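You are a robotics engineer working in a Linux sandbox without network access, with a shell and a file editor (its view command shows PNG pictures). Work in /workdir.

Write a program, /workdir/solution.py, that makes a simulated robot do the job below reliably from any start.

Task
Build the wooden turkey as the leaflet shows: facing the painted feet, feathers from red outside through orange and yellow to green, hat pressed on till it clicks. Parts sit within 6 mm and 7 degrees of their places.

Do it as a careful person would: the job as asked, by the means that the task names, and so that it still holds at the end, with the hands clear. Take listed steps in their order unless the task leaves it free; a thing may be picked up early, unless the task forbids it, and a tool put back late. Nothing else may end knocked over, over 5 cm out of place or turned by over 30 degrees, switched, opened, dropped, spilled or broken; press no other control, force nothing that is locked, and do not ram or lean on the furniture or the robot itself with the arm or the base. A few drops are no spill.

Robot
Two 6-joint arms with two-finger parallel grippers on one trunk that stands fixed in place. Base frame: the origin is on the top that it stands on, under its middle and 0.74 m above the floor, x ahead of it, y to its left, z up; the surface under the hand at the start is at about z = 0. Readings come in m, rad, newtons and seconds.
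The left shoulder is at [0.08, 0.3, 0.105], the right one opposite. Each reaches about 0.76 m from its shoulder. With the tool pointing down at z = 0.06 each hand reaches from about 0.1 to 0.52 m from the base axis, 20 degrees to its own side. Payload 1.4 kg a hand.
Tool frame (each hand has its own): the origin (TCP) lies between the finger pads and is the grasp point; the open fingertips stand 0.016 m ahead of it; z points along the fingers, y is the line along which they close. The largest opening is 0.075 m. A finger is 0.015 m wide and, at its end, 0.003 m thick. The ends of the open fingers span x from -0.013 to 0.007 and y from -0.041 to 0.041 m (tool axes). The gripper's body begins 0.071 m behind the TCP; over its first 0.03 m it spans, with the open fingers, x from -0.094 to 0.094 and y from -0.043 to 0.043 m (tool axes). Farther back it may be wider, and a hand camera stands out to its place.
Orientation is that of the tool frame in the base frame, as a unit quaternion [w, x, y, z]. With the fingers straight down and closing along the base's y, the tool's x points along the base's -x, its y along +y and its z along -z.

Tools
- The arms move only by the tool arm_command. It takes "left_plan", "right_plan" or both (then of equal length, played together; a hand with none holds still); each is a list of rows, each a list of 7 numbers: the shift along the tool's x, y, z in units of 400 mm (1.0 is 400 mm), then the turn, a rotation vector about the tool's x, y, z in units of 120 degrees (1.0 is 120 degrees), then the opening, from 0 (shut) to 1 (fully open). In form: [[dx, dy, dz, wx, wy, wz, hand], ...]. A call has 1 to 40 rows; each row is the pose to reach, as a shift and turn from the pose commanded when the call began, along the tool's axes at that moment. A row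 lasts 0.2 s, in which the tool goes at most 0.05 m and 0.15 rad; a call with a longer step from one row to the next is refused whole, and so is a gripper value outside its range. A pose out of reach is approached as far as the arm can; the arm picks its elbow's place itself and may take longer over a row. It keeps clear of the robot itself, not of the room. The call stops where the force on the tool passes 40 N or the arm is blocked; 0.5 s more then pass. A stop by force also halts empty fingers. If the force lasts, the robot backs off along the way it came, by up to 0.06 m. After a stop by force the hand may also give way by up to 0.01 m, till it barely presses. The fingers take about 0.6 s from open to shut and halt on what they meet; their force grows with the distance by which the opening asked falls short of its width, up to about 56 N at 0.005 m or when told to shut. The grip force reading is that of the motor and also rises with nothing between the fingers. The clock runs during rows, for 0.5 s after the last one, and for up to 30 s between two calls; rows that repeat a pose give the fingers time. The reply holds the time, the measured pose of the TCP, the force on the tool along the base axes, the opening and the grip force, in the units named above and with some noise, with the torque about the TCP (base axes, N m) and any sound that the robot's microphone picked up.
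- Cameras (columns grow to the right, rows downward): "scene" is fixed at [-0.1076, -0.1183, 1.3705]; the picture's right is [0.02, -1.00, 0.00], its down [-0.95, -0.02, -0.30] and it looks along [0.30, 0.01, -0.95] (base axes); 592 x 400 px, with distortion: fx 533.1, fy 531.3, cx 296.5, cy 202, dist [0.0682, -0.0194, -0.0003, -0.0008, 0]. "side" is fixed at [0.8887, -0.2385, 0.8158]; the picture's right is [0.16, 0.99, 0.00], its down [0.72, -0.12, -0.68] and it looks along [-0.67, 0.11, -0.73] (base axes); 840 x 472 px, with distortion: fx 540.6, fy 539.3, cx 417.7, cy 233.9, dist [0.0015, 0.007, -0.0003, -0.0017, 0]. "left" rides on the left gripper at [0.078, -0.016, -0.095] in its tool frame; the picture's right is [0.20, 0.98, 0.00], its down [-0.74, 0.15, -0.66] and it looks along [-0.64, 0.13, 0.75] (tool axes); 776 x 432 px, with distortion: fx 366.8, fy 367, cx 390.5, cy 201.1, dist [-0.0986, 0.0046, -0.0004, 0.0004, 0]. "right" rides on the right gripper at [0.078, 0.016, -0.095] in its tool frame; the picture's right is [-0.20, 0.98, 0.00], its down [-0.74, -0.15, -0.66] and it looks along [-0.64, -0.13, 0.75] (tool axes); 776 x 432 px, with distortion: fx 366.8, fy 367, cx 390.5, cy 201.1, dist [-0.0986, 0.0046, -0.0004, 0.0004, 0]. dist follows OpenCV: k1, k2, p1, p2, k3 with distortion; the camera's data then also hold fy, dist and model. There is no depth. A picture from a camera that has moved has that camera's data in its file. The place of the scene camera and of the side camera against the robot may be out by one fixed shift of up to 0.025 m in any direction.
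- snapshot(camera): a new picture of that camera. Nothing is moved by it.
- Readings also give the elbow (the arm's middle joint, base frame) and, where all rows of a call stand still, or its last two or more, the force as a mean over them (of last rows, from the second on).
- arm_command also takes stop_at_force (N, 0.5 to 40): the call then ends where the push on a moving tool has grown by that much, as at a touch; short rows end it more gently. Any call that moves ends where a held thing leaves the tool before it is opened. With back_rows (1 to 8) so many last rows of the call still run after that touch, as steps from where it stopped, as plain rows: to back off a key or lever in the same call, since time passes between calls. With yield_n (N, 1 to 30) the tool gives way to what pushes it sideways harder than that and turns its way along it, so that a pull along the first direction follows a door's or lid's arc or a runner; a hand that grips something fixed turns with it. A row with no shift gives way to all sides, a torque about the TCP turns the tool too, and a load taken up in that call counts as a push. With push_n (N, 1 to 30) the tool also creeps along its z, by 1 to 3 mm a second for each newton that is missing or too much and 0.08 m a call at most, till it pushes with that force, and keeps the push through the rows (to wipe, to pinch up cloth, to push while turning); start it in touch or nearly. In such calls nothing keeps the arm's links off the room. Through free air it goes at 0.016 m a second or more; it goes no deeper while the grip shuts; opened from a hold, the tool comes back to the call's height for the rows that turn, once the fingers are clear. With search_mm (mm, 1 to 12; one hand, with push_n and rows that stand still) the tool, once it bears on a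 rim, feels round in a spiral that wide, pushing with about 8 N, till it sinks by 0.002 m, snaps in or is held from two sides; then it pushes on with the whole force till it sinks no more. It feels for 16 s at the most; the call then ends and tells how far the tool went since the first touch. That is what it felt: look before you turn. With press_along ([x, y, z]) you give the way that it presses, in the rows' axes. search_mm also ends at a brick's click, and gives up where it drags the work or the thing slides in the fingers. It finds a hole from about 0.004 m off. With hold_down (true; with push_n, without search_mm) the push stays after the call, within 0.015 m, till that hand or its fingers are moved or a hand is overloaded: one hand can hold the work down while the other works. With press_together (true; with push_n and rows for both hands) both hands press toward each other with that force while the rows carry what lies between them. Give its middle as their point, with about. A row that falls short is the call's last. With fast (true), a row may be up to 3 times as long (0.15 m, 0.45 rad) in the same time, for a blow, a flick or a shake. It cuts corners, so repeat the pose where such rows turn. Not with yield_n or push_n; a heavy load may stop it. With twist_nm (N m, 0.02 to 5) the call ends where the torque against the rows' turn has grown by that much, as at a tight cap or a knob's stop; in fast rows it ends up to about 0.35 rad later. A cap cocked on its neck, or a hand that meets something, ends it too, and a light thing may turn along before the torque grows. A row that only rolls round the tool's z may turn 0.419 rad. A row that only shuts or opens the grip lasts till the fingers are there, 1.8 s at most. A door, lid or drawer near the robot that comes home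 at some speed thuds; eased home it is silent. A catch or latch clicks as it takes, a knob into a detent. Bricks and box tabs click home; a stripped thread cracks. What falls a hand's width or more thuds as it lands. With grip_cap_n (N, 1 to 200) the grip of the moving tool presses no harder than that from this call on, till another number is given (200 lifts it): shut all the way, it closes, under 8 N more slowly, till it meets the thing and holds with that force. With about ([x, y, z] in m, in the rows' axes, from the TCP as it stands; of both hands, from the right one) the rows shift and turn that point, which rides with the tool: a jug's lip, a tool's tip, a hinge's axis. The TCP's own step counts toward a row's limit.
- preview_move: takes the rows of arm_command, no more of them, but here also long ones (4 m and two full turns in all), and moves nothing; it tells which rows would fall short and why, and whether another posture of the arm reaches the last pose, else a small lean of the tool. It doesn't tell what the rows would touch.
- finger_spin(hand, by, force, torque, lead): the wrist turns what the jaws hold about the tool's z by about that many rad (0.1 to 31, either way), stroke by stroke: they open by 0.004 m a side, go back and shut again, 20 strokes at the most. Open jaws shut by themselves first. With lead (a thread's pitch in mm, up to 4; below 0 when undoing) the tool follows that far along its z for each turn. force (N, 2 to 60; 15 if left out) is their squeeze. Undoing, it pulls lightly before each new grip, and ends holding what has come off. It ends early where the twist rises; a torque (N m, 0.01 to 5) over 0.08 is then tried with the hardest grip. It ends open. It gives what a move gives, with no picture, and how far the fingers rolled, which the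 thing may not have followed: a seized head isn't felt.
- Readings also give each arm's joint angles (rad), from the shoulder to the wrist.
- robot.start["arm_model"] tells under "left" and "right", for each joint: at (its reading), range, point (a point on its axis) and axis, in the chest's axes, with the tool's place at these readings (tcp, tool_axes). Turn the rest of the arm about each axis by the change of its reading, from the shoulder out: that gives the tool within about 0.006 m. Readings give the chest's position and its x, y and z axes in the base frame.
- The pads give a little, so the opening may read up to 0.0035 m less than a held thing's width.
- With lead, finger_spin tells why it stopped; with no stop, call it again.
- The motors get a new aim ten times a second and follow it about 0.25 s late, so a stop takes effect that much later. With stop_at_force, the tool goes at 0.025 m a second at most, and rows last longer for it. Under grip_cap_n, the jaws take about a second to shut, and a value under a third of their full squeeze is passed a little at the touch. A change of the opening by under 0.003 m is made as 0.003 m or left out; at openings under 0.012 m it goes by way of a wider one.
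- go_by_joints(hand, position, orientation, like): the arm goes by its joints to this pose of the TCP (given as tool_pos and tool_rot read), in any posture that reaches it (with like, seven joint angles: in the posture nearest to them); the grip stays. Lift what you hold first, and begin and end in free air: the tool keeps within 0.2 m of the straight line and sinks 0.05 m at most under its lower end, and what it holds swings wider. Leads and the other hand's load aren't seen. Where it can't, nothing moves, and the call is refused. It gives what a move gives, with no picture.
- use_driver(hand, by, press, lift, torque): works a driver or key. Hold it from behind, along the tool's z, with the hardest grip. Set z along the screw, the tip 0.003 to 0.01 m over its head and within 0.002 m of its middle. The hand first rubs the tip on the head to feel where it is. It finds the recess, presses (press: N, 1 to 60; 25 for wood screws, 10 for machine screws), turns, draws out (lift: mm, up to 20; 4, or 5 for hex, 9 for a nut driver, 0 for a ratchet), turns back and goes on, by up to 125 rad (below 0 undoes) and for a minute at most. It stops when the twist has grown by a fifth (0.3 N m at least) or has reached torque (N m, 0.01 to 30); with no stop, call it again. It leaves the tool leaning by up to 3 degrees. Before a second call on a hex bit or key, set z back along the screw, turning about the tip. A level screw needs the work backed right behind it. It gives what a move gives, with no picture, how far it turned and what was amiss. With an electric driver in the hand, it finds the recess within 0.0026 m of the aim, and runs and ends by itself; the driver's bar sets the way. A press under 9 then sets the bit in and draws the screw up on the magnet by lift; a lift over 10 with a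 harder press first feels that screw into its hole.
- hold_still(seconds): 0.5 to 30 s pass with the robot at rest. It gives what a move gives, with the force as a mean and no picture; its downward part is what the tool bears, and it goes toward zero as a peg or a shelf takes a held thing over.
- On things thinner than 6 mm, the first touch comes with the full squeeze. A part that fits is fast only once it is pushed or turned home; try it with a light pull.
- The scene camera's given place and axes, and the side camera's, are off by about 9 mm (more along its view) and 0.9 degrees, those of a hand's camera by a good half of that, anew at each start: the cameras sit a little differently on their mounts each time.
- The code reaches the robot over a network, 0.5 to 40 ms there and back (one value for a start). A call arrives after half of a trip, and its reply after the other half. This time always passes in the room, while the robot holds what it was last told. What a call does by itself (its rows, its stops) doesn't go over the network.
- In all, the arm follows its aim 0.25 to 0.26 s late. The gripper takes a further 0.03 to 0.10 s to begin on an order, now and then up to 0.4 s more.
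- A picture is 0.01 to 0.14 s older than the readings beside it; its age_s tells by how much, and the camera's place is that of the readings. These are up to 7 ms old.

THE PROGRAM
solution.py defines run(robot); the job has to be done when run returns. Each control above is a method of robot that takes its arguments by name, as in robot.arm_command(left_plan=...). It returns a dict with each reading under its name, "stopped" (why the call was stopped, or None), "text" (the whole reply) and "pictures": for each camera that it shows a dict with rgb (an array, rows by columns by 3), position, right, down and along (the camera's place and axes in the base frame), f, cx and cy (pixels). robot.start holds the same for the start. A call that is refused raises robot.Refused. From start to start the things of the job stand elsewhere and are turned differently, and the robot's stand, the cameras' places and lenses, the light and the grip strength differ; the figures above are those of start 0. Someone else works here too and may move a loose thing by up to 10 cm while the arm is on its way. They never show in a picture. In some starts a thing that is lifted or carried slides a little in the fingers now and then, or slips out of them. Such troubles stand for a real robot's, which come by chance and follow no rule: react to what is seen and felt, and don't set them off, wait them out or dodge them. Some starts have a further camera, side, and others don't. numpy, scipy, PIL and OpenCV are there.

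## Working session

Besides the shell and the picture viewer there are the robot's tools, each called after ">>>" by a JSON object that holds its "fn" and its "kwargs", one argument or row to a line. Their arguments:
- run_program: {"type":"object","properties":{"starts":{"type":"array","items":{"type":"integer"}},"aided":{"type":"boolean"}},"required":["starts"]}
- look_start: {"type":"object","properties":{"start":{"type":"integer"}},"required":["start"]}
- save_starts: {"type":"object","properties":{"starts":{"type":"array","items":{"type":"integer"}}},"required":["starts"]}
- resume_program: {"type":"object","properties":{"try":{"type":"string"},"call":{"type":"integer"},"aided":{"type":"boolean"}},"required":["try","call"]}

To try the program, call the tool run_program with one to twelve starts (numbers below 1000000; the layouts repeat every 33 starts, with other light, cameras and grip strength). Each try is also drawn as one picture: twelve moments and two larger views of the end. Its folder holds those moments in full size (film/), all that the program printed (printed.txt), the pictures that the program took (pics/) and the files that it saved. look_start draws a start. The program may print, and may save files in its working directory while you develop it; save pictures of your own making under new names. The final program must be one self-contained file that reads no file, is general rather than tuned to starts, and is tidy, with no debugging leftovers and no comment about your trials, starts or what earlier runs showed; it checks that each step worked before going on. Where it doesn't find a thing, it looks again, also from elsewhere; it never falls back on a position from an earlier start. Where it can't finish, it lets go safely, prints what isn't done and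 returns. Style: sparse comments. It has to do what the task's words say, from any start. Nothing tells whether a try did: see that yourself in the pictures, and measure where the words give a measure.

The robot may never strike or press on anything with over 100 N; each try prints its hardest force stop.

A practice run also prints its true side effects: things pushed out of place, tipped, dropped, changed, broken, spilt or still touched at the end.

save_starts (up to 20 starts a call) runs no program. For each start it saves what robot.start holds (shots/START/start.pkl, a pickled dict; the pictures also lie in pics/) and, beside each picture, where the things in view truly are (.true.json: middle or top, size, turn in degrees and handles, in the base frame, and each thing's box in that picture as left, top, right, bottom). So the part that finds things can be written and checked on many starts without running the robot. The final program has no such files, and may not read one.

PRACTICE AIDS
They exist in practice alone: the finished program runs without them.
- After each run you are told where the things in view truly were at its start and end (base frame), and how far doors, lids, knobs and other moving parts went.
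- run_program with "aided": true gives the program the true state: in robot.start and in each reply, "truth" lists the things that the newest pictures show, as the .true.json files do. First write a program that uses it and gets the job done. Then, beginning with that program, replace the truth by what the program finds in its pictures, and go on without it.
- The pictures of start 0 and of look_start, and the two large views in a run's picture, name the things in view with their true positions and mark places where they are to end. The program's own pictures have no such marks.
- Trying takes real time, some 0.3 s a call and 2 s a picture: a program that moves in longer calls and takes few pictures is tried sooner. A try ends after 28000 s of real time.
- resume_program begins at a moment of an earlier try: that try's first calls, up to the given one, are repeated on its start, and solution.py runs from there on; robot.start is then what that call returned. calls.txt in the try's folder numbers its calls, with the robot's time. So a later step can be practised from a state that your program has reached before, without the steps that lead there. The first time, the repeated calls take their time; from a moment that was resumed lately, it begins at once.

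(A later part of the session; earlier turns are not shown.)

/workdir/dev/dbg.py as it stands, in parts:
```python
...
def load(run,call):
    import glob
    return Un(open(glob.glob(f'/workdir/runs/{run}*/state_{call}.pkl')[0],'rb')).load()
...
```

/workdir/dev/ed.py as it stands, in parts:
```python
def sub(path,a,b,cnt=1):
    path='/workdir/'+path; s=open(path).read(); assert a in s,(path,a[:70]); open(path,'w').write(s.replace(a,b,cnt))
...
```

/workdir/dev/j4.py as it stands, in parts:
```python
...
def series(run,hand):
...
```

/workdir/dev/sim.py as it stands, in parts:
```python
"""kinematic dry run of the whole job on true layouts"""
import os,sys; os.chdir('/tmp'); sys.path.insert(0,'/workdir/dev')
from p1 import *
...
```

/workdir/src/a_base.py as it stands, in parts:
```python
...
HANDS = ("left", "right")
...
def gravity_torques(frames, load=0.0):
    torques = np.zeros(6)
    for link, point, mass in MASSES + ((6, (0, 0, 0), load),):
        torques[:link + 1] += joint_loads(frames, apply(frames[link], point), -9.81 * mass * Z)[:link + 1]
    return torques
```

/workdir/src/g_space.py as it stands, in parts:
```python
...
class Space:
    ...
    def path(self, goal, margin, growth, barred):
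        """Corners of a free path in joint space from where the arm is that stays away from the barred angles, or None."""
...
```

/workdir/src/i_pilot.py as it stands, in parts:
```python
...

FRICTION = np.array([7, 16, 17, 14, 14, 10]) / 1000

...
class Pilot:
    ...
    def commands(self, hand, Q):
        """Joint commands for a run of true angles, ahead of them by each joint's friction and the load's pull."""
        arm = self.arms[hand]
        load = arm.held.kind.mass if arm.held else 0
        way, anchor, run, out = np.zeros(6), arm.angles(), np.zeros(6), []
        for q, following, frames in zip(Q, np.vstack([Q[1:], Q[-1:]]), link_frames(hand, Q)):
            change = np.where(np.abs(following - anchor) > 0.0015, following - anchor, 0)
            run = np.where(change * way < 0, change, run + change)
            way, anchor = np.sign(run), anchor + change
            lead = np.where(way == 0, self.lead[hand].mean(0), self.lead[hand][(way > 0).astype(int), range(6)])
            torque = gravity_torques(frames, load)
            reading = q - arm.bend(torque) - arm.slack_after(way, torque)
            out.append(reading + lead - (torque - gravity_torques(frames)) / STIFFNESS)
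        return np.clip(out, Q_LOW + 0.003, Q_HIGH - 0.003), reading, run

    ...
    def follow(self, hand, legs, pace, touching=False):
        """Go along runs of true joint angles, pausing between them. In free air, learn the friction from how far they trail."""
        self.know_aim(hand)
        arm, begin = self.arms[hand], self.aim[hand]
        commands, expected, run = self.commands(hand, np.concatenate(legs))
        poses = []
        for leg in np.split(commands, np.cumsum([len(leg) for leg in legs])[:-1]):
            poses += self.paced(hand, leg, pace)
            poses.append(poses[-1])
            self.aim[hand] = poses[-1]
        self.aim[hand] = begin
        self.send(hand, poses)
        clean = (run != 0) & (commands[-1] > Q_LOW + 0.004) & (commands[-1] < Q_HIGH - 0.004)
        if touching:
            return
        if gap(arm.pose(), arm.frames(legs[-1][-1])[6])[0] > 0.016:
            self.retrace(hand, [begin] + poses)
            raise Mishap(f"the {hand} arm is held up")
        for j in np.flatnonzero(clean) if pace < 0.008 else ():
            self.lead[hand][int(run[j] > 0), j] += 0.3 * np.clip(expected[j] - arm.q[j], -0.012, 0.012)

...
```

```bash
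cd /workdir; python3 dev/j4.py 032_start4 left 130 230; python3 dev/j4.py 032_start1 right 340 352;  python3 dev/j4.py 032_start1 left 385 395; python3 - <<'E'
import pickle
rec=pickle.load(open('/workdir/runs/032_start4/rec.pkl','rb'))['rec']
for n,name,kw,out in rec:
    if n in (138,139,140,141): print(n,name,{k:(len(v)) for k,v in kw.items()}); print(out['text'][:1500] if isinstance(out,dict) else out)
E
```

```text
130 9 dcmd [  0.  14.  28. -55.   0.   4.] dq [  0.  -0.  12. -15.  -1.  -0.] e [  1.  14.  16. -40.   1.   2.] g [ 0.  11.1  5.8  1.1  0.3  0. ]
131 1 dcmd [ -1. -14. -16.  40.  -1.  -2.] dq [-0.  0. -2.  1.  0.  0.] e [ 0. -0.  2. -1. -0. -0.] g [ 0.  11.1  5.8  1.1  0.3  0. ]
134 3 dcmd [0. 0. 0. 0. 0. 0.] dq [-0. -0. -0. -0.  0. -0.] e [ 0. -0.  2. -1. -0. -0.] g [ 0.  11.1  5.8  1.1  0.3  0. ]
136 10 dcmd [ -95. -112.   55.  149.  -66. -108.] dq [-88. -82.  42. 129. -51. -96.] e [ -7. -31.  15.  19. -15. -12.] g [ 0.  10.6  5.7  1.   0.4  0. ]
139 27 dcmd [ 1394. -1001.  -245.  -260.   894.   844.] dq [ 1393. -1038.  -216.  -235.   876.   809.] e [ -6.   7. -15.  -6.   3.  23.] g [ 0.   0.1  2.8  1.2 -0.   0. ]
141 4 dcmd [-119.   82.   18.   19.  -74.  -71.] dq [-117.   86.   10.    2.  -56.  -26.] e [ -8.   3.  -6.  11. -15. -22.] g [ 0.   1.3  3.3  1.3 -0.   0. ]
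143 3 dcmd [118. -80. -17.  11.  74.  70.] dq [112. -79. -23.  14.  56.  30.] e [-3.  3. -1.  7.  3. 18.] g [ 0.   0.1  2.8  1.3 -0.   0. ]
145 4 dcmd [-118.   80.   17.  -11.  -74.  -70.] dq [-118.   84.   19.   -5.  -61.  -30.] e [ -3.  -1.  -3.   1. -10. -22.] g [ 0.   1.3  3.3  1.3 -0.   0. ]
147 3 dcmd [118. -80. -17. -20.  74.  70.] dq [107. -82. -18.  -7.  53.  37.] e [  8.   2.  -2. -12.  11.  11.] g [ 0.   0.2  2.8  1.2 -0.   0. ]
149 4 dcmd [-118.   80.   17.   20.  -74.  -70.] dq [-99.  86.  12.  -2. -44. -33.] e [-10.  -4.   3.  10. -19. -26.] g [ 0.   1.3  3.3  1.3 -0.   0. ]
151 3 dcmd [118. -80.  15.  11.  74.  70.] dq [108. -88.  11.   9.  56.  31.] e [-0.  4.  8. 12. -1. 13.] g [ 0.   0.3  2.9  1.3 -0.   0. ]
170 3 dcmd [0. 0. 0. 0. 0. 0.] dq [-3.  2.  0.  2. -2.  7.] e [2. 2. 7. 9. 1. 6.] g [ 0.   0.3  2.9  1.3 -0.   0. ]
172 24 dcmd [ -463.   476.  1223. -1539.   966.  1473.] dq [ -457.   461.  1243. -1533.   957.  1471.] e [ -4.  17. -13.   3.  10.   8.] g [ 0.   6.2  5.4  1.2  0.2 -0. ]
176 6 dcmd [ -89.   45. -132.  124. -102.   53.] dq [ -86.   42. -124.  117.  -78.   49.] e [ -7.  21. -21.  11. -14.  12.] g [ 0.   6.8  5.6  1.3  0.2 -0. ]
180 5 dcmd [-38.  31. -59.  42. -32.  18.] dq [-39.  35. -61.  39. -33.  22.] e [ -7.  17. -19.  13. -12.   7.] g [ 0.   7.1  5.7  1.3  0.2 -0. ]
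182 8 dcmd [  8. -41.  -1. -15.  24.  -9.] dq [ 2. -3. -2.  3.  0.  0.] e [ -0. -21. -19.  -5.  12.  -2.] g [ 0.   7.1  5.7  1.3  0.2 -0. ]
184 3 dcmd [0. 0. 0. 0. 0. 0.] dq [-0. -2. -0. -5. -0.  0.] e [ -0. -19. -18.   0.  12.  -2.] g [ 0.   7.1  5.7  1.3  0.2 -0. ]
193 21 dcmd [  376.    -7.  -273.   498.   -59. -2676.] dq [  367.    -6.  -271.   478.   -39. -2625.] e [  8. -20. -20.  19.  -8. -52.] g [0.  7.4 6.1 1.4 0.1 0. ]
195 4 dcmd [  39.   -0.  -29.   52.   -4. -286.] dq [  39.   -0.  -26.   60.   -3. -319.] e [  9. -20. -23.  12.  -9. -20.] g [0.  7.4 6.1 1.4 0.1 0. ]
209 3 dcmd [0. 0. 0. 0. 0. 0.] dq [  2.  -2.  -5.   3.  -0. -13.] e [  7. -18. -18.   9.  -9.  -7.] g [0.  7.4 6.1 1.4 0.1 0. ]
211 8 dcmd [ 114. -131.  192.  -64.  139.   -7.] dq [ 113. -126.  161.  -45.  119.  -10.] e [  8. -22.  13. -10.  12.  -4.] g [0.  6.4 6.  1.3 0.1 0. ]
214 20 dcmd [  31. -379. -952.  903. -964. 1430.] dq [  50. -405. -930.  867. -938. 1408.] e [-11.   4.  -8.  25. -14.  18.] g [ 0.   0.1  2.8  1.2 -0.   0. ]
216 5 dcmd [  25.   37.  173. -149.  181. -231.] dq [   3.   41.  153.  -79.  130. -167.] e [ 11.  -1.  11. -45.  37. -46.] g [0.  1.3 3.7 1.3 0.  0. ]
219 4 dcmd [ -11.  -37. -172.  150. -181.  231.] dq [  -1.  -44. -150.   82. -139.  174.] e [ -0.   6. -11.  22.  -5.  11.] g [ 0.   0.1  2.8  1.2 -0.   0. ]
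221 5 dcmd [  11.   37.  172. -150.  181. -231.] dq [   4.   41.  165. -103.  157. -195.] e [  8.   1.  -4. -24.  20. -25.] g [0.  1.4 3.8 1.3 0.  0. ]
224 4 dcmd [ -24.  -37. -172.  150. -181.  231.] dq [ -17.  -34. -181.  117. -148.  194.] e [  0.  -1.   5.   8. -14.  12.] g [ 0.   0.1  2.8  1.2 -0.   0. ]
226 5 dcmd [  24.   37.  172. -150.  181. -231.] dq [  18.   39.  169. -100.  144. -194.] e [  7.  -3.   8. -41.  23. -25.] g [0.  1.4 3.8 1.3 0.  0. ]
229 4 dcmd [ -24.  -37. -172.  150. -181.  231.] dq [  -9.  -45. -152.   87. -143.  190.] e [ -9.   5. -12.  21. -15.  16.] g [ 0.   0.1  2.8  1.2 -0.   0. ]
342 7 dcmd [ -78.   30. -144.  170.  -29.  -98.] dq [ -67.   18. -124.  158.   -2.  -89.] e [ -9.  14. -18.  12. -16.  -8.] g [ 0.   5.7  4.9  0.3  0.4 -0. ]
345 27 dcmd [   -5.  -414.  -485.  -905.   587. -1724.] dq [   -5.  -395.  -498.  -852.   562. -1755.] e [ -9.  -5.  -5. -41.   8.  22.] g [ 0.   1.3  3.6  1.5 -0.   0. ]
347 4 dcmd [  88.  -77.  -33. -181.  103.   58.] dq [  92.  -79.  -40. -203.  117.   57.] e [-13.  -3.   2. -19.  -6.  24.] g [ 0.  -0.1  2.8  1.3  0.  -0. ]
349 4 dcmd [-54.  47.  20. 110. -63. -36.] dq [-48.  35.  23.  60. -43.  -3.] e [-18.   9.  -1.  31. -26.  -9.] g [0.  0.6 3.1 1.4 0.  0. ]
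385 3 dcmd [0. 0. 0. 0. 0. 0.] dq [-0. -0.  0.  0.  0. -0.] e [-1.  1. -0. -2. -2. -0.] g [ 0.   7.   6.1  1.4 -0.1 -0. ]
387 11 dcmd [  90. -182.   78.  139.   82.   60.] dq [  84. -165.   69.  106.   68.   47.] e [  5. -17.   9.  32.  12.  13.] g [ 0.   5.8  6.1  1.4 -0.2 -0. ]
390 19 dcmd [ 571. -318. -968.  173. -573. -322.] dq [ 592. -335. -947.  182. -529. -316.] e [-17.   1. -12.  22. -32.   7.] g [ 0.  -0.1  2.8  1.3 -0.  -0. ]
392 5 dcmd [-72.  39. 118. -24.  68.  37.] dq [-79.  37.  96.   0.  21.  28.] e [-9.  4. 10. -2. 15. 16.] g [ 0.   0.9  3.5  1.4  0.  -0. ]
394 4 dcmd [  72.  -40. -118.   23.  -69.  -35.] dq [ 54. -44. -82.   2. -50.  -9.] e [  9.   8. -25.  19.  -3. -10.] g [ 0.  -0.1  2.8  1.3 -0.  -0. ]
138 preview_move {'left_plan': 27}
every row is in reach
139 arm_command {'left_plan': 27}
t: 172.2
left_tool_pos: [0.3039, 0.3042, 0.6875]
left_tool_rot: [0.887, -0.024, 0.462, -0.01]
left_wrist_force: [0.9, -0.9, -0.9]
left_torque: [-0.04, 0.05, 0.05]
left_gripper_width: 0.0514
left_gripper_force: 0.1
left_joint angles: [-0.007, -0.36, 0.0, 0.983, 0.337, 1.599, 0.044]
left_elbow: [-0.0131, 0.2991, 0.352]
right_tool_pos: [0.3194, -0.3063, 0.6544]
right_tool_rot: [0.855, 0.003, 0.518, -0.016]
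right_wrist_force: [0.7, -0.8, -0.2]
right_torque: [0.02, 0.0, 0.02]
right_gripper_width: 0.0595
right_gripper_force: 0.0
right_joint angles: [-0.017, -0.37, 0.0, 1.025, 0.435, 1.576, -0.016]
right_elbow: [-0.015, -0.299, 0.351]
left joints allow a turn about the tool's z of: [1.745, -1.745]
chest position: [0.0001, -0.0001, 0.105]
chest axes: [[1.0, 0.0, 0.0], [0.0, 1.0, 0.0], [0.0, 0.0, 1.0]]
140 preview_move {'left_plan': 4}
every row is in reach
141 arm_command {'left_plan': 4}
t: 173.5
left_tool_pos: [0.3553, 0.2784, 0.6625]
left_tool_rot: [0.861, -0.026, 0.505, -0.056]
left_wrist_force: [1.5, 1.1, -1.4]
left_torque: [0.05, -0.07, -0.02]
left_gripper_width: 0.0514
left_gripper_force: 0.1
left_joint angles: [0.11, -0.274, 0.0, 0.993, 0.339, 1.655, 0.07]
left_elbow: [0.0092, 0.3059, 0.359]
right_tool_pos: [0.3194, -0.3063, 0.6544]
right_tool_rot: [0.855, 0.003, 0.518, -0.016]
right_wrist_force: [0.1, 0.0, 0.4]
right_torque: [0.03, 0.04, 0.04]
right_gripper_width: 0.0595
right_gripper_force: 0.1
right_joint angles: [-0.017, -0.37, 0.0, 1.025, 0.435, 1.576, -0.016]
right_elbow: [-0.015, -0.299, 0.351]
left joints allow a turn about the tool's z of: [1.92, -1.745]
chest position: [0.0001, -0.0001, 0.105]
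chest axes: [[1.0, 0.0, 0.0], [0.0, 1.0, 0.0], [0.0, 0.0, 1.0]]
```

```bash
cd /workdir; cat > dev/j6.py <<'E'
import sys; sys.path.insert(0,'/workdir/dev')
from j4 import *
import matplotlib; matplotlib.use('Agg'); import matplotlib.pyplot as plt
fig,ax=plt.subplots(2,3,figsize=(15,8))
cols='rgbcmk'
for k in range(1,7):
  for hand in HANDS:
    S=series(f'032_start{k}',hand)
    for p,s in zip(S,S[1:]):
        C=np.vstack([p['C'][-1:],s['C']]); 
        if s['name']!='arm_command' or len(C)<4: continue
        d=C[-1]-C[max(0,len(C)-6)]
        mono=np.all(np.diff(C[-6:],axis=0)*np.sign(d)>-1e-3,0)
        v=np.abs(C[-2]-C[-4])/2
        e=C[-1]-s['q']
        for j in range(6):
            if abs(d[j])>0.05 and mono[j]: ax.flat[j].plot(abs(s['g'][j]) if j not in (0,5) else v[j],e[j]*np.sign(d[j])*1000,'.' if v[j]<0.03 else 'x',color=cols[k-1],ms=4)
for j in range(6): ax.flat[j].set_title(str(j)); ax.flat[j].grid()
plt.tight_layout(); plt.savefig('/tmp/p.png',dpi=80)
E
python3 dev/j6.py
```

```text
Traceback (most recent call last):
  File "/workdir/dev/j6.py", line 3, in <module>
    import matplotlib; matplotlib.use('Agg'); import matplotlib.pyplot as plt
    ^^^^^^^^^^^^^^^^^
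ModuleNotFoundError: No module named 'matplotlib'
```

```bash
cd /workdir; cat > dev/j6.py <<'E'
import sys; sys.path.insert(0,'/workdir/dev')
from j4 import *
rows=[]
for k in range(1,7):
  for hand in HANDS:
    S=series(f'032_start{k}',hand)
    for p,s in zip(S,S[1:]):
        C=np.vstack([p['C'][-1:],s['C']]); 
        if s['name']!='arm_command' or len(C)<4: continue
        d=C[-1]-C[max(0,len(C)-6)]
        mono=np.all(np.diff(C[-6:],axis=0)*np.sign(d)>-1e-3,0)
        v=np.abs(C[-2]-C[-4])/2
        e=C[-1]-s['q']
        for j in range(6):
            if abs(d[j])>0.05 and mono[j]: rows.append((k,hand=='left',j,abs(s['g'][j]),v[j],e[j]*np.sign(d[j])*1000,np.sign(d[j])*np.sign(s['g'][j])))
R=np.array(rows,float)
for j in range(6):
    r=R[R[:,2]==j]; print('joint',j,len(r))
    gs=np.unique(np.quantile(r[:,3],[0,.1,.25,.5,.75,1])) if j not in (0,5) else [0,9]
    for a,b in zip(gs,gs[1:]):
        s=''
        for v0,v1 in ((0,0.02),(0.02,0.05),(0.05,1)):
            m=r[(r[:,3]>=a)&(r[:,3]<=b)&(r[:,4]>=v0)&(r[:,4]<v1)]
            s+=f' | v<{v1} n{len(m):3d} '+(f'{m[:,5].mean():5.1f}±{m[:,5].std():4.1f}' if len(m) else ' '*10)
        print(f'   g {a:.1f}-{b:.1f}',s)
    print('   per arm',[round(float(np.median(r[(r[:,0]==k)&(r[:,1]==h),5])),0) for k in range(1,7) for h in (0,1)])
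E
python3 dev/j6.py
```

```text
joint 0 409
   g 0.0-9.0  | v<0.02 n112   6.5± 5.5 | v<0.05 n195   5.3± 8.8 | v<1 n102   6.4± 9.1
   per arm [7.0, 5.0, 6.0, 6.0, 7.0, 8.0, 8.0, 8.0, 7.0, 5.0, 6.0, 5.0]
joint 1 474
   g 0.0-0.2  | v<0.02 n 18  -1.5± 3.7 | v<0.05 n 29  -1.9± 5.5 | v<1 n  1   0.2± 0.0
   g 0.2-0.6  | v<0.02 n 10   5.9± 5.7 | v<0.05 n 35   4.5± 5.4 | v<1 n 26   4.5± 3.3
   g 0.6-3.2  | v<0.02 n 49   8.4± 7.6 | v<0.05 n 50   6.9± 6.3 | v<1 n 19   8.5± 5.5
   g 3.2-6.6  | v<0.02 n 30  14.7± 3.7 | v<0.05 n 52  13.5± 5.3 | v<1 n 36  12.2± 5.3
   g 6.6-11.5  | v<0.02 n 38  21.1± 5.5 | v<0.05 n 42  18.5± 5.3 | v<1 n 39  15.1± 6.2
   per arm [10.0, 10.0, 10.0, 10.0, 10.0, 11.0, 15.0, 3.0, 13.0, 5.0, 14.0, 7.0]
joint 2 624
   g 2.6-3.2  | v<0.02 n 32   8.1± 9.7 | v<0.05 n 23  10.0± 8.7 | v<1 n  8  10.5± 7.7
   g 3.2-4.7  | v<0.02 n 42   9.9±10.3 | v<0.05 n 38  12.7± 7.5 | v<1 n 13  15.3± 5.0
   g 4.7-5.0  | v<0.02 n 63  17.4± 6.1 | v<0.05 n 68  18.8± 7.5 | v<1 n 25  13.7± 5.9
   g 5.0-5.6  | v<0.02 n 82  17.4± 6.1 | v<0.05 n 60  17.6± 8.3 | v<1 n 14  16.9± 9.3
   g 5.6-6.3  | v<0.02 n 77  20.3± 6.0 | v<0.05 n 55  19.1± 5.9 | v<1 n 24  22.5±18.6
   per arm [16.0, 16.0, 18.0, 16.0, 19.0, 16.0, 17.0, 12.0, 17.0, 13.0, 19.0, 16.0]
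joint 3 565
   g 0.0-0.2  | v<0.02 n 17  13.1± 4.4 | v<0.05 n 38  13.5± 4.9 | v<1 n  2  18.6± 6.6
   g 0.2-0.5  | v<0.02 n 44  12.0± 4.2 | v<0.05 n 39  13.5± 4.3 | v<1 n  2  19.3± 2.1
   g 0.5-1.1  | v<0.02 n 53  15.6± 6.1 | v<0.05 n 73  16.7± 6.2 | v<1 n 16  20.5± 9.1
   g 1.1-1.3  | v<0.02 n 51  17.5± 6.7 | v<0.05 n 53  19.6± 7.4 | v<1 n 38  24.7± 6.3
   g 1.3-1.6  | v<0.02 n 40  20.0± 7.1 | v<0.05 n 68  25.2±10.6 | v<1 n 34  28.1± 8.9
   per arm [18.0, 17.0, 17.0, 18.0, 19.0, 18.0, 15.0, 23.0, 16.0, 19.0, 16.0, 21.0]
joint 4 374
   g 0.0-0.0  | v<0.02 n 13  17.6± 9.2 | v<0.05 n 19  12.2± 9.7 | v<1 n  6  18.6± 7.8
   g 0.0-0.0  | v<0.02 n 13  12.9± 9.8 | v<0.05 n 30  15.1±10.3 | v<1 n 13  19.8± 8.0
   g 0.0-0.0  | v<0.02 n 22  11.5± 6.9 | v<0.05 n 56  18.3±10.1 | v<1 n 15  20.2±12.3
   g 0.0-0.2  | v<0.02 n 33  13.4± 6.4 | v<0.05 n 42  13.2± 5.0 | v<1 n 18  18.9± 5.0
   g 0.2-0.6  | v<0.02 n 25  15.6± 3.4 | v<0.05 n 49  18.7± 5.1 | v<1 n 20  22.6± 3.2
   per arm [16.0, 17.0, 13.0, 17.0, 17.0, 16.0, 17.0, 15.0, 16.0, 17.0, 15.0, 14.0]
joint 5 426
   g 0.0-9.0  | v<0.02 n100   9.4± 7.1 | v<0.05 n120  13.3± 6.6 | v<1 n206  19.7±11.3
   per arm [16.0, 11.0, 14.0, 15.0, 13.0, 14.0, 17.0, 19.0, 10.0, 14.0, 12.0, 17.0]
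```

```bash
cd /workdir; cat dev/ed.py; python3 - <<'E'
import sys; sys.path.insert(0,'dev')
from ed import *
sub('src/i_pilot.py','FRICTION = np.array([7, 16, 17, 14, 14, 10]) / 1000','FRICTION = np.array([6.5, 3, 3, 12, 12, 10]) / 1000\nFRICTION_PER_TORQUE = np.array([0, 2.1, 2.8, 4, 6, 0]) / 1000')
sub('src/i_pilot.py','''            torque = gravity_torques(frames, load)
            reading''','''            torque = gravity_torques(frames, load)
            lead += way * FRICTION_PER_TORQUE * np.abs(torque)
            reading''')
sub('src/i_pilot.py','[0] > 0.016:','[0] > 0.026:')
E
dev/L 032_start2 | grep -v fingers | sed -n '/step 5 hat/,$p' | head -50
```

```text
def sub(path,a,b,cnt=1):
    path='/workdir/'+path; s=open(path).read(); assert a in s,(path,a[:70]); open(path,'w').write(s.replace(a,b,cnt))
def between(path,a,b,new):
    path='/workdir/'+path; s=open(path).read(); i=s.index(a); j=s.index(b,i+1) if b else len(s); open(path,'w').write(s[:i]+new+s[j:])
=== step 5 hat call 333 t=368.3 real 479
 > pick call 333 hat [295.5  28.7  16.2] left at [-4.5  0.  -6.3] z[5. 0. 9.] w44 open74 cost0.9 
  look 340 left hat-(16/15,129,s2,x3)(18/17,130,s2,x2)(20/20,128,s12,x1) [5 seen]
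!!! MISHAP call 340 the hat is not as it was thought to be
 > recover call 340 [('hat', 7, True)]
 > overview call 342 
  look 345 scene  [15 seen]
  look 346 side hat?(53/44,33,s0,x1)(57/48,33,s0,x1)(61/61,33,s3,x2) [15 seen]
 > confirm call 346 []
=== step 5 hat call 346 t=382.5 real 495
 > pick call 346 hat [295.4  28.4  16.2] left at [-6.4  0.  -4.9] z[7. 0. 7.] w44 open74 cost1.4 
  look 349 left hat-(29/28,130,s2,x13)(30/28,130,s2,x13)(26/25,130,s12,x1) [5 seen]
!!! MISHAP call 349 the hat is not as it was thought to be
 > recover call 349 [('hat', 1, True)]
 > overview call 351 
  look 354 scene  [15 seen]
  look 355 side hat?(54/45,33,s0,x1)(54/45,33,s0,x1)(65/65,33,s3,x2) [15 seen]
 > confirm call 355 []
=== step 5 hat call 355 t=390.8 real 504
 > pick call 355 hat [295.3  28.1  16.2] left at [-4.5  0.  -6.3] z[5. 0. 9.] w44 open74 cost2.3 
  look 358 left hat-(13/13,129,s2,x3)(14/14,129,s1,x2)(22/22,128,s12,x1) [5 seen]
!!! MISHAP call 358 the hat is not as it was thought to be
 > recover call 358 [('hat', 1, True)]
 > overview call 360 
  look 363 scene  [15 seen]
  look 364 side hat?(55/46,33,s0,x1)(58/46,33,s0,x1)(62/62,33,s3,x2) [15 seen]
 > confirm call 364 []
=== step 5 hat call 364 t=400.1 real 514
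 > pick call 364 hat [295.2  28.   16.2] left at [-6.4  0.  -4.9] z[7. 0. 7.] w44 open74 cost2.8 
  look 367 left hat-(29/28,130,s1,x17)(25/24,130,s1,x14)(17/11,130,s12,x1) [5 seen]
!!! MISHAP call 367 the hat is not as it was thought to be
 > recover call 367 [('hat', 1, True)]
 > overview call 369 
  look 372 scene  [15 seen]
  look 373 side hat?(56/44,33,s0,x1)(56/44,33,s0,x1)(63/63,33,s3,x2) [15 seen]
 > confirm call 373 []
=== step 5 hat call 373 t=408.9 real 524
 > pick call 373 hat [295.5  27.8  16.2] left at [-2.3  0.  -7.2] z[ 3.  0. 10.] w44 open52 cost3.5 
  look 378 left hat-(17/17,130,s1,x6)(16/9,130,s1,x2)(25/18,129,s12,x2) [7 seen]
!!! MISHAP call 378 the hat is not as it was thought to be
 > recover call 378 [('hat', 1, True)]
 > overview call 380 
  look 383 scene  [15 seen]
  look 384 side hat?(57/45,33,s0,x1)(58/46,33,s0,x1)(65/65,33,s3,x2) [15 seen]
 > confirm call 384 []
=== step 5 hat call 384 t=420.5 real 535
 > pick call 384 hat [295.6  27.5  16.2] left at [-4.5  0.  -6.3] z[5. 0. 9.] w44 open52 cost3.6 
  look 387 left hat-(15/15,128,s1,x2)(15/14,128,s1,x1)(19/17,128,s12,x1) [4 seen]
!!! MISHAP call 387 the hat is not as it was thought to be
 > recover call 387 [('hat', 1, True)]
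```

```bash
cd /workdir; cat src/d_vision.py src/f_find.py
```

```text
from c_kit import *

# ---------------------------------------------------------------- pictures

# Per paint, against the table's grey: log(R/G) and log(G/B), the direction in which they vary, their spread
# along and across it, log brightness and its spread.
COLOURS = np.array([
    [0.00, 0.00, 60, 0.05, 0.03, -0.15, 0.40],
    [-0.04, -0.06, 55, 0.06, 0.035, -0.90, 0.28],
    [0.21, 0.11, 42, 0.07, 0.03, -0.50, 0.35],
    [0.15, 0.30, 62, 0.06, 0.03, -0.05, 0.38],
    [0.30, 0.24, 60, 0.09, 0.035, -0.55, 0.38],
    [0.32, 0.36, 68, 0.09, 0.035, -0.20, 0.38],
    [0.04, 0.09, 62, 0.07, 0.03, 0.10, 0.38],
    [0.82, 0.08, 8, 0.22, 0.09, -0.70, 0.45],
    [0.55, 0.64, 60, 0.15, 0.06, -0.45, 0.42],
    [0.19, 0.90, 85, 0.21, 0.06, -0.35, 0.42],
    [-0.20, 0.42, 115, 0.14, 0.10, -0.55, 0.42],
    [0.00, -0.02, 60, 0.05, 0.03, 0.35, 0.22]])
LIGHT = len(PAINTS)


def colour_table():
    u, v, light = np.meshgrid(np.linspace(-0.8, 1.8, 105), np.linspace(-0.6, 2.0, 105), np.linspace(-2, 1, 16), indexing="ij")
    odds = []
    for cu, cv, direction, along, across, level, shading in COLOURS:
        d = math.cos(rad(direction)), math.sin(rad(direction))
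        a, b = (u - cu) * d[0] + (v - cv) * d[1], (v - cv) * d[0] - (u - cu) * d[1]
        odds.append((1 + ((a / along) ** 2 + (b / across) ** 2 + ((light - level) / shading) ** 2) / 6) ** -4.5)
    odds = np.array(odds).reshape(len(COLOURS), -1)
    return (odds / (0.35 * odds.sum(0) + 0.65 * odds.max(0) + 0.002)).astype(np.float32)


COLOUR_TABLE = colour_table()


class View:
    """One picture, with its lens and maps of how well each pixel fits each paint."""

    def __init__(self, name, picture, balance):
        self.name = name
        self.rgb = picture["rgb"].astype(np.float32)
        self.height, self.width = self.rgb.shape[:2]
        self.f = np.array([picture["f"], picture.get("fy", picture["f"])])
        self.centre = np.array([picture["cx"], picture["cy"]])
        self.dist = np.asarray(picture.get("dist", np.zeros(5)), float)
        axes = np.column_stack([picture["right"], picture["down"], picture["along"]])
        self.given = pose(picture["position"], Rotation.from_matrix(axes).as_matrix())
        log = np.log(cv2.GaussianBlur(self.rgb, (0, 0), 0.7) + 10)
        u, v, light = log[..., 0] - log[..., 1], log[..., 1] - log[..., 2], log.mean(-1)
        plain = ((np.hypot(u - 0.05, v - 0.05) < 0.17) & (light > 4.3))[::4, ::4]
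        if plain.sum() > 200:
            balance += plain.mean() * np.array([np.median(m[::4, ::4][plain]) for m in (u, v, light)] + [1])
        u0, v0, light0 = balance[:3] / balance[3]
        cells = [np.clip(np.rint((m - low) / size), 0, top).astype(np.int32)
                 for m, low, size, top in ((u, u0 - 0.8, 0.025, 104), (v, v0 - 0.6, 0.025, 104), (light, light0 - 2, 0.2, 15))]
        self.cell = (cells[0] * 105 + cells[1]) * 16 + cells[2]
        self.light, self.warmth = light, u + v - np.float32(u0 + v0)
        self.cache = {}

    def layer(self, index, blur=0):
        if (index, blur) not in self.cache:
            if blur:
                self.cache[index, blur] = cv2.GaussianBlur(self.layer(index), (0, 0), blur)
            else:
                self.cache[index, blur] = self.light * 2.5 if index == LIGHT else COLOUR_TABLE[index][self.cell]
        return self.cache[index, blur]

    def bend(self, xy):
        k1, k2, p1, p2, k3 = self.dist
        x, y = xy[..., 0], xy[..., 1]
        r2 = np.minimum(x * x + y * y, 2.5)
        g = 1 + r2 * (k1 + r2 * (k2 + r2 * k3))
        return np.stack([x * g + 2 * p1 * x * y + p2 * (r2 + 2 * x * x), y * g + 2 * p2 * x * y + p1 * (r2 + 2 * y * y)], -1)

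    def pixel(self, points):
        return self.bend(points[..., :2] / np.maximum(points[..., 2:], 1e-3)) * self.f + self.centre

    def ray(self, pixels):
        goal = (np.asarray(pixels, float) - self.centre) / self.f
        xy = goal.copy()
        for _ in range(14):
            xy += goal - self.bend(xy)
        return np.concatenate([xy, np.ones(xy.shape[:-1] + (1,))], -1)

    def inside(self, pixels, border=3):
        return ((pixels >= border) & (pixels <= [self.width - 1 - border, self.height - 1 - border])).all(-1)

    @staticmethod
    def read(image, pixels):
        flat = pixels.reshape(len(pixels), -1, 2).astype(np.float32)
        out = cv2.remap(image, flat, None, cv2.INTER_LINEAR, borderMode=cv2.BORDER_REPLICATE)
        return out.reshape(pixels.shape[:-1] + image.shape[2:])


def cast(rays, scene):
    """For rays from the camera (z = 1): depth and paint of the first solid hit. scene lists (shape, pose in the camera)."""
    depth, paint = np.full(len(rays), np.inf), np.full(len(rays), -1)
    dirs = unit(rays)
    for shape, T in scene:
        for solid in shape.solids:
            c = T[:3, :3] @ solid.middle + T[:3, 3]
            near = np.flatnonzero(c @ c - np.maximum(dirs @ c, 0) ** 2 < solid.radius ** 2)
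            if not len(near):
                continue
            normals = solid.normals @ T[:3, :3].T
            slope = rays[near] @ normals.T
            t = (normals @ T[:3, 3] - solid.offsets) / np.where(np.abs(slope) < 1e-9, 1e-9, slope)
            enter = np.where(slope < 0, t, -np.inf).max(1)
            hit = (enter < np.where(slope >= 0, t, np.inf).min(1)) & (enter > 0) & (enter < depth[near])
            depth[near[hit]], paint[near[hit]] = enter[hit], solid.paint
    return depth, paint


class Outline:
    """The edge samples of one shape that a view should show."""

    def __init__(self, view, shape, T, others):
        self.view, self.made = view, T
        eye = inv(T)[:3, 3]
        sight = unit(eye - shape.points)
        front1, front2 = (shape.n1 * sight).sum(1), (shape.n2 * sight).sum(1)
        rim = (front1 > 0) != (front2 > 0)
        P = apply(T, shape.points)
        px = view.pixel(P)
        along = view.pixel(P + shape.tangent @ T[:3, :3].T) - px
        keep = rim | ((front1 > 0) & (shape.kind == SHARP)) | ((front1 > 0.2) & (shape.kind == MARK))
        keep &= (P[:, 2] > 0.02) & view.inside(px)
        length = np.linalg.norm(along, axis=1)
        keep &= shape.rank * np.clip(length[keep].sum() / 250, 2.0, 5.0) < length
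        i = np.flatnonzero(keep)
        if not len(i):
            self.index, self.weight = i, np.zeros(0)
            return
        P, px, rim, kind = P[i], px[i], rim[i], shape.kind[i]
        normal = unit(along[i][:, ::-1] * [1, -1])
        w1, w2 = (((view.pixel(P + w[i] @ T[:3, :3].T) - px) * normal).sum(1) for w in (shape.w1, shape.w2))
        normal *= np.where(np.where(front1[i] > front2[i], w1, w2) > 0, -1, 1)[:, None]
        wide = np.minimum(np.abs(w1), np.abs(w2))
        keep = rim | (wide > np.where(kind == MARK, 2.0, 3.5))
        slack = 0.0015 + 4 * P[:, 2] / view.f[0]
        depth, behind = cast(np.concatenate([view.ray(px + 2.5 * normal), P / P[:, 2:]]), others + [(shape, T)])
        (outer, own), inner = depth.reshape(2, -1), cast(view.ray(px - 2.5 * normal), others)[0]
        keep &= (own > P[:, 2] - 0.0006) & (outer > P[:, 2] - 2 * slack) & (inner > P[:, 2] - 3 * slack)
        same = behind[:len(i)] == shape.paint[i]
        keep &= ~(same & (kind != MARK) & (np.abs(outer - P[:, 2]) < slack) & (rim | (wide < 5)))
        i = i[keep]
        self.index, self.points, self.tangent = i, shape.points[i], unit(shape.tangent[i])
        self.normal, self.marks = normal[keep], kind[keep] == MARK
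        self.vague = (kind != MARK)[keep] & (same | ~rim)[keep]
        self.layer = np.where(self.vague | self.marks, LIGHT, shape.paint[i])
        self.sign = np.where(self.marks, shape.tone[i], 1)
        self.weight = np.where(self.vague, 0.3, 1.0)

    def __len__(self):
        return len(self.index)

    def pixels(self, T):
        return self.view.pixel(apply(T, self.points))

    def contrast(self, pixels, reach, blur=0, rows=slice(None)):
        """How much each sample's two sides differ as they should, for pixels of shape (samples, ..., 2)."""
        out = np.zeros(pixels.shape[:-1], np.float32)
        layers, lift = self.layer[rows], (-1,) + (1,) * (pixels.ndim - 2)
        offset = (self.normal[rows] * reach).reshape(lift + (2,))
        for layer in np.unique(layers):
            k = layers == layer
            image = self.view.layer(layer, blur)
            out[k] = self.view.read(image, pixels[k] - offset[k]) - self.view.read(image, pixels[k] + offset[k])
        out = np.where(self.vague[rows].reshape(lift), np.abs(out), out * self.sign[rows].reshape(lift))
        return np.clip(out, -0.5, 1) * self.view.inside(pixels, 1)

    def measure(self, T, blur):
        """Find each sample's edge along its normal. Keeps the rays of what was found, and a weight for each."""
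        view = self.view
        reach = int(2 * blur + 3)
        steps = np.arange(-reach, reach + 0.1, 0.5)
        px = self.pixels(T)
        line = px[:, None] + steps[:, None] * self.normal[:, None]
        side = (self.normal[:, ::-1] * [1, -1])[:, None]
        rgb = sum(view.read(view.rgb, line + s * side) for s in (-2, -1, 0, 1, 2)) / 5
        rgb = cv2.blur(rgb, (2, 1), anchor=(0, 0))
        slope = rgb[:, 2:-1] - rgb[:, :-3]
        mean = cv2.blur(rgb, (13, 1))[:, 1:-2]
        shade = (slope * unit(mean)).sum(-1)
        strength = np.sqrt(np.maximum(3 * (slope ** 2).sum(-1) - 2.5 * shade ** 2, 0))
        steps, line = steps[1:-2] + 0.25, line[:, 1:-2] + 0.25 * self.normal[:, None]
        peak = np.zeros(strength.shape, bool)
        peak[:, 1:-1] = (strength[:, 1:-1] >= strength[:, :-2]) & (strength[:, 1:-1] > strength[:, 2:])
        crisp = np.minimum(strength / (0.1 * mean.mean(-1) + 3), 1.5)
        contrast = self.contrast(line, 1.8)
        quality = peak * crisp * np.clip(0.25 + 1.5 * contrast, 0, 1)
        best = np.clip((quality * np.exp(-0.5 * (steps / blur) ** 2)).argmax(1), 1, len(steps) - 2)
        k = np.arange(len(best))
        a, b, c = (strength[k, best + d] for d in (-1, 0, 1))
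        shift = steps[best] + 0.5 * np.clip((a - c) / (2 * (a - 2 * b + c) - 1e-6), -0.5, 0.5)
        self.found = view.ray(px + shift[:, None] * self.normal)
        self.quality = np.clip((quality[k, best] - 0.1) * 2, 0, 1) * view.inside(px)
        self.painted = contrast[k, best] > 0.05

    def residuals(self, T):
        """Distances in pixels from the found edges, and their derivatives by a step of T in the shape's own axes."""
        P, R = apply(T, self.points), T[:3, :3]
        plane = np.cross(P, self.tangent @ R.T)
        plane /= np.linalg.norm(plane[:, :2], axis=1, keepdims=True) + 1e-12
        plane *= np.sign((plane[:, :2] * self.normal).sum(1))[:, None] * self.view.f[0]
        pull = plane @ R / P[:, 2:]
        return (plane * self.found).sum(1), np.hstack([pull, np.cross(self.points, pull)])

    def normal_equations(self, T, blur):
        """Information and pull for a step of T; a swelling of the whole outline is allowed for."""
        r, J = self.residuals(T)
        w = self.quality * self.weight / (1 + (r / (0.6 * blur)) ** 2) ** 2
        w *= 1 / 0.5 ** 2 / (1 + w.sum() / 50)
        J = np.column_stack([J, ~self.vague])
        H, b = J.T @ (J * w[:, None]), J.T @ (w * r)
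        share = H[:6, 6] / (H[6, 6] + 1 / 0.25 ** 2)
        return H[:6, :6] - np.outer(share, H[6, :6]), b[:6] - share * b[6]

    def motion(self, T):
        """Derivatives of the samples' pixels by a step of T, shape (samples, 2, 6)."""
        base = self.pixels(T)
        return np.stack([(self.pixels(T @ step(d)) - base) / 1e-5 for d in np.eye(6) * 1e-5], -1)

    def support(self, T):
        """The shares of the samples that lie on an edge, and on one with the right paint."""
        self.measure(T, 1.2)
        self.hits = (np.abs(self.residuals(T)[0]) < 1.2) & (self.quality > 0.2)
        return [float(hits @ self.weight / self.weight.sum()) for hits in (self.hits, self.hits & self.painted)]


def search(outline, T, modes, rng):
    """The normal vector z for which the outline at T @ step(modes @ z) fits the picture best, and how far it may stray in pixels."""
    rows = np.flatnonzero(rng.random(len(outline)) < 220 / len(outline))
    base, flow = outline.pixels(T)[rows], outline.motion(T)[rows] @ modes
    across = (flow * outline.normal[rows][:, :, None]).sum(1)
    _, sizes, axes = np.linalg.svd(across / math.sqrt(len(rows)), full_matrices=False)
    count = int((sizes > 0.6).sum())
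    if count == 0:
        return np.zeros(6), sizes[0]
    sizes, axes = sizes[:count], axes[:count]
    flow = (flow @ axes.T).astype(np.float32)
    weight = outline.weight[rows] / outline.weight[rows].sum()
    crowd = rng.normal(size=(600 if sizes[0] > 3 else 200, count)) * 1.3
    crowd[0] = 0
    for reach in (12, 8, 5, 3.5, 2.5, 1.8, 1.8):
        if reach > max(2.0, sizes[0]):
            continue
        pixels = base[:, None] + np.swapaxes(flow @ crowd.T.astype(np.float32), 1, 2)
        score = weight @ outline.contrast(pixels, reach, round(reach / 2) if reach > 2 else 0, rows) - 0.005 * (crowd ** 2).sum(1)
        best, size = crowd[np.argsort(-score)[:24]], len(crowd) * 2 // 3 if len(crowd) > 450 else len(crowd) - 24
        jitter = np.minimum(0.6 * reach / sizes, 0.7) * rng.uniform(0.2, 1.2, (size, 1))
        crowd = np.concatenate([best, best[rng.integers(0, 24, size) ** 2 // 24] + rng.normal(size=(size, count)) * jitter])
    return crowd[0] @ axes, sizes[0]


class Fit:
    """Where a shape shows in a view, near the pose T (in the camera) with covariance S."""

    def __init__(self, view, shape, T, S, others, rng):
        self.support = self.painted = self.size = self.stray = 0.0
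        modes, guess = root(S), T
        outline = Outline(view, shape, T, others)
        if outline.weight.sum() < 10:
            return
        z, self.stray = search(outline, T, modes, rng)
        for blur in (2.0, 1.3, 1.0):
            T = guess @ step(modes @ z)
            if np.abs(outline.pixels(T) - outline.pixels(outline.made)).max() > 2.5:
                outline = Outline(view, shape, T, others)
                if outline.weight.sum() < 10:
                    return
            outline.measure(T, blur)
            for _ in range(3):
                self.information, pull = outline.normal_equations(guess @ step(modes @ z), blur)
                z = z + np.linalg.solve(np.eye(6) + modes.T @ self.information @ modes, modes.T @ pull - z)
        self.pose = guess @ step(modes @ z)
        self.pull = outline.normal_equations(self.pose, 1.0)[1]
        self.outline, self.surprise = outline, float(z @ z)
        self.size, (self.support, self.painted) = outline.weight.sum(), outline.support(self.pose)

    def good(self, least=0.58):
        stray = min(self.stray, 20)
        return (self.support > max(least, 0.55 + 0.01 * stray) and self.painted > 0.25 + 0.015 * stray
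                and self.support * self.size > 10 + 2.5 * stray)
from e_world import *

# ---------------------------------------------------------------- finding things anywhere

AREA = ((-0.1, 0.85), (-0.9, 0.9))


class Finder:
    """Looks in one view for things whose place is not known."""

    def __init__(self, world, view):
        self.world, self.view = world, view
        self.camera = world.cameras[view.name]

    def hidden(self, paint):
        """Mask of the pixels that show the robot, or known things of this paint."""
        view = self.view
        grid = np.stack(np.meshgrid(np.arange(1, view.width, 4), np.arange(1, view.height, 4)), -1)
        seen = cast(view.ray(grid.reshape(-1, 2)), self.world.scene(view.name))[1].reshape(grid.shape[:2])
        robot = np.isin(seen, [PAINTS.index("grey"), PAINTS.index("black")]).astype(np.uint8)
        mask = (seen == paint) | (cv2.dilate(robot, np.ones((3, 3), np.uint8)) > 0)
        return np.kron(mask, np.ones((4, 4), bool))[:view.height, :view.width]

    def on_tops(self, kind):
        """Poses at rest on the table where the picture has a patch of the kind's colour and shape."""
        view, C = self.view, self.camera.pose()
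        cell = max(0.002, kind.shape.radius / 28)
        evidence = np.where(self.hidden(kind.paint), 0, view.layer(kind.paint) - 0.3).astype(np.float32)
        out = []
        for rest in kind.rests:
            level = apply(rest, kind.shape.middle)[2]
            origin = np.array([AREA[0][0], AREA[1][0]])
            xy = np.stack(np.meshgrid(np.arange(*AREA[0], cell), np.arange(*AREA[1], cell)), -1).astype(np.float32)
            P = apply(inv(C), np.dstack([xy, np.full(xy.shape[:2], level)]))
            px = view.pixel(P).astype(np.float32)
            top = cv2.remap(evidence, px, None, cv2.INTER_LINEAR) * (P[..., 2] > 0.05) * (np.abs(P[..., :2]).max(-1) < 1.3 * P[..., 2])
            soft = cv2.GaussianBlur(np.maximum(top, 0), (0, 0), 0.3 * kind.shape.radius / cell)
            size = int(kind.shape.radius / cell)
            peaks = np.argwhere((soft == cv2.dilate(soft, np.ones((size, size), np.uint8))) & (soft > 0.03))
            pad = 3 * size
            top = np.pad(top.astype(np.float32), pad)
            for row, col in peaks[np.argsort(-soft[tuple(peaks.T)])[:5]]:
                spot = origin + np.array([col, row]) * cell
                for yaw in np.arange(0, 2 * math.pi / self.symmetry(kind, rest), rad(12)):
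                    T = pose([*spot, 0], rot(Z * yaw)) @ rest
                    if kind is KINDS["leaflet"] and T[:2, 1] @ unit(spot) < 0.3:
                        continue
                    stamp = self.stamp(kind.shape, T, level, spot, cell, 2 * size)
                    scores = cv2.matchTemplate(top[row:row + 2 * pad + 1, col:col + 2 * pad + 1], stamp, cv2.TM_CCORR)
                    _, score, _, where = cv2.minMaxLoc(scores)
                    out.append((score, shifted(T, [*((np.array(where) - size) * cell), 0]), None))
        return out

    @staticmethod
    def symmetry(kind, rest):
        return len(kind.turns) if rest[2, 2] > 0.99 else 1

    def stamp(self, shape, T, level, spot, cell, half):
        """The shape's shadow from the camera on a level plane: weights that reward it filled and its surround empty."""
        eye, mask = self.camera.pose()[:3, 3], np.zeros((2 * half + 1,) * 2, np.uint8)
        for solid in shape.solids:
            if solid.paint == shape.solids[0].paint:
                P = apply(T, solid.corners) - eye
                flat = (eye + P * ((level - eye[2]) / np.minimum(P[:, 2:], -0.01)))[:, :2]
                cv2.fillConvexPoly(mask, cv2.convexHull(np.rint(((flat - spot) / cell + half) * 8).astype(np.int32)), 1, shift=3)
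        ring = cv2.dilate(mask, np.ones((7, 7), np.uint8)) - mask
        return (mask / max(mask.sum(), 1) - 0.7 * ring / max(ring.sum(), 1)).astype(np.float32)

    def in_holders(self, thing):
        """Poses in the holders' free sockets, by how well the picture's colour fits there."""
        out, C = [], inv(self.camera.pose())
        scene = self.world.scene(self.view.name)
        for holder in self.world.known():
            for name, socket in SOCKETS.get(holder.name, ()):
                for T in (holder.pose() @ t @ socket for t in holder.kind.turns):
                    if name != ("feather" if thing.name in FEATHERS else thing.name) or self.taken(thing, T, holder):
                        continue
                    P = apply(C @ T, (thing.shape.probes[thing.shape.probes[:, 2] > 0.005] - thing.shape.middle) * 0.8 + thing.shape.middle)
                    px = self.view.pixel(P)
                    shown = (P[:, 2] > 0.03) & self.view.inside(px)
                    shown[shown] = cast(P[shown] / P[shown, 2:], scene)[0] > P[shown, 2]
                    if shown.mean() > 0.4:
                        out.append((self.view.read(self.view.layer(thing.kind.paint), px[shown]).mean() - 0.1, T, holder))
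        return out

    def taken(self, thing, T, holder=None):
        """Would the thing at T cut into another one?"""
        points = apply(T, np.vstack([thing.shape.middle, (thing.shape.corners + thing.shape.middle) / 2]))
        return any(t.shape.distance(apply(inv(t.pose()), points)).min() < -0.001 for t in self.world.known() if t is not holder)

    def guesses(self, thing):
        """The likeliest poses, each with a score and the holder that it stands in."""
        out = []
        for score, T, holder in sorted(self.in_holders(thing) + self.on_tops(thing.kind), key=lambda g: -g[0]):
            if score < 0.15 or len(out) == 5:
                break
            if not self.taken(thing, T, holder) and not any(d < 0.02 and a < 0.45 for d, a in (gap(T, g[1]) for g in out)):
                out.append((score, T, holder))
        return out

    def find(self, thing, least=0.65):
        """Search the view for a thing. Where it is not found, what was believed of it stays."""
        world, best = self.world, None
        before, saved = thing.pose(), (thing.found, thing.parent, thing.local, thing.socket, world.belief.P.copy())

        def put(T, holder, mm, degrees):
            if holder:
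                thing.stand_in(holder, inv(holder.pose()) @ T)
            else:
                T = min((T @ t for t in thing.kind.turns), key=lambda U: gap(U, before)[1])
                thing.reset(None, T, thing.level_spread(T, mm, degrees))

        thing.found = False
        guesses = self.guesses(thing)
        thing.found = True
        for score, T, holder in guesses:
            put(T, holder, 4 + 40 * thing.shape.radius, 7)
            fit = world.fit(self.view, thing)
            merit = (fit.support + fit.painted + score) / 2 + (0.1 if holder else 0)
            if fit.good(least) and fit.painted > least - 0.15 and (best is None or merit > best[0]):
                best = merit, fit, T, holder
        if best is None:
            thing.found, thing.parent, thing.local, thing.socket, world.belief.P = saved
            return False
        put(*best[2:], 60, 20)
        world.take_in(self.camera, thing, best[1], spread(0.3, 0.3))
        thing.misses = 0
        thing.forget_looks()
        return True

    def find_missing(self):
        absent = set()
        for thing in self.world.things:
            if not thing.found and thing.name not in absent and not self.find(thing):
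                absent.add(thing.name)
```

```bash
cd /workdir; dev/M 032_start2 2 0.6 340 345 346 378; dev/L 032_start2 | grep -n "hat[-+?]" | head -20 | cut -c1-220
```

```text
5:  look 7 scene hat+(14/14,21,s0,x0)(14/14,21,s0,x0)(71/62,21,s2,x2) [14 seen]
6:  look 8 side hat?(41/41,33,s0,x1)(41/41,33,s0,x1)(60/60,33,s3,x2) [14 seen]
8:  look 14 left hat-(22/20,109,s2,x6)(23/19,110,s2,x6)(20/20,100,s13,x6) [1 seen]
36:  look 64 side hat+(42/39,33,s0,x1)(42/39,33,s0,x1)(66/66,33,s3,x2) [15 seen]
37:  look 67 right rack?(47/47,117,s1,x1)(46/45,115,s0,x0)(46/46,115,s8,x0) hat?(64/46,17,s1,x1)(66/62,26,s6,x4) [11 seen]
42:  look 82 right body+(81/75,204,s1,x6) hat?(42/36,33,s1,x1)(48/45,32,s1,x1)(51/45,31,s5,x2) [9 seen]
66:  look 115 right body?(54/48,84,s1,x1)(50/42,85,s0,x1)(48/42,84,s1,x1) hat?(24/16,26,s1,x1)(21/13,26,s1,x1)(35/12,35,s4,x3) [5 seen]
67:  look 118 right body?(49/46,43,s0,x1)(49/46,43,s0,x1)(46/46,43,s1,x0) wing+(60/51,59,s1,x0)(60/53,59,s1,x0)(59/56,62,s6,x0) hat?(32/15,12,s1,x0)(30/13,12,s1,x0) [5 seen]
72:  look 132 right wing+(90/90,72,s0,x0) hat-(0/0,60,s1,x0)(0/0,60,s1,x0)(23/23,72,s11,x3) [12 seen]
76:  look 136 right wing+(90/90,72,s0,x0) hat-(3/3,62,s1,x0)(2/2,62,s1,x0)(13/13,77,s11,x3) [12 seen]
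169:  look 307 scene hat+(10/10,21,s0,x0)(10/10,21,s0,x0)(83/74,23,s2,x2) [15 seen]
170:  look 308 side head+(100/100,53,s0,x3) hat?(43/34,33,s0,x1)(43/34,33,s0,x1)(62/62,33,s3,x2) [15 seen]
174:  look 311 right head+(96/89,161,s0,x0) hat-(23/23,63,s1,x15)(20/20,64,s1,x15)(36/36,73,s6,x2) red?(77/74,11,s0,x0)(68/65,11,s0,x0)(59/59,11,s4,x0) [12 seen]
177:  look 314 right head+(94/91,161,s0,x1) hat-(17/17,55,s1,x12)(9/9,55,s1,x4)(32/32,74,s6,x4) yellow+(41/41,31,s0,x1)(44/44,31,s0,x0)(96/96,31,s3,x3) [12 seen]
180:  look 317 right head+(90/86,161,s0,x1) hat-(9/9,62,s1,x1)(11/9,62,s1,x1)(31/31,76,s6,x3) red?(100/87,10,s0,x0)(100/87,10,s0,x0)(100/87,10,s4,x0) [11 seen]
183:  look 320 right head+(94/88,161,s0,x0) hat-(15/15,56,s1,x12)(12/9,58,s1,x0)(33/33,73,s6,x2) red?(100/90,10,s0,x0)(100/90,10,s0,x0)(100/90,10,s4,x0) [11 seen]
187:  look 328 right head+(93/91,148,s0,x1) hat-(9/9,56,s1,x0)(10/10,57,s1,x2)(46/43,36,s6,x5) red+(59/57,25,s0,x0)(63/61,25,s0,x0)(76/76,25,s4,x1) [12 seen]
190:  look 333 right hat-(20/20,73,s1,x13)(20/20,73,s1,x14)(29/29,81,s6,x2) green?(100/100,10,s0,x0)(100/100,10,s0,x0)(100/100,10,s4,x0) yellow+(48/47,54,s0,x3)(43/41,54,s0,x3)(89/88,54,s3,x2) [12 seen]
193:  look 340 left hat-(16/15,129,s2,x3)(18/17,130,s2,x2)(20/20,128,s12,x1) [5 seen]
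198:  look 346 side hat?(53/44,33,s0,x1)(57/48,33,s0,x1)(61/61,33,s3,x2) [15 seen]
```

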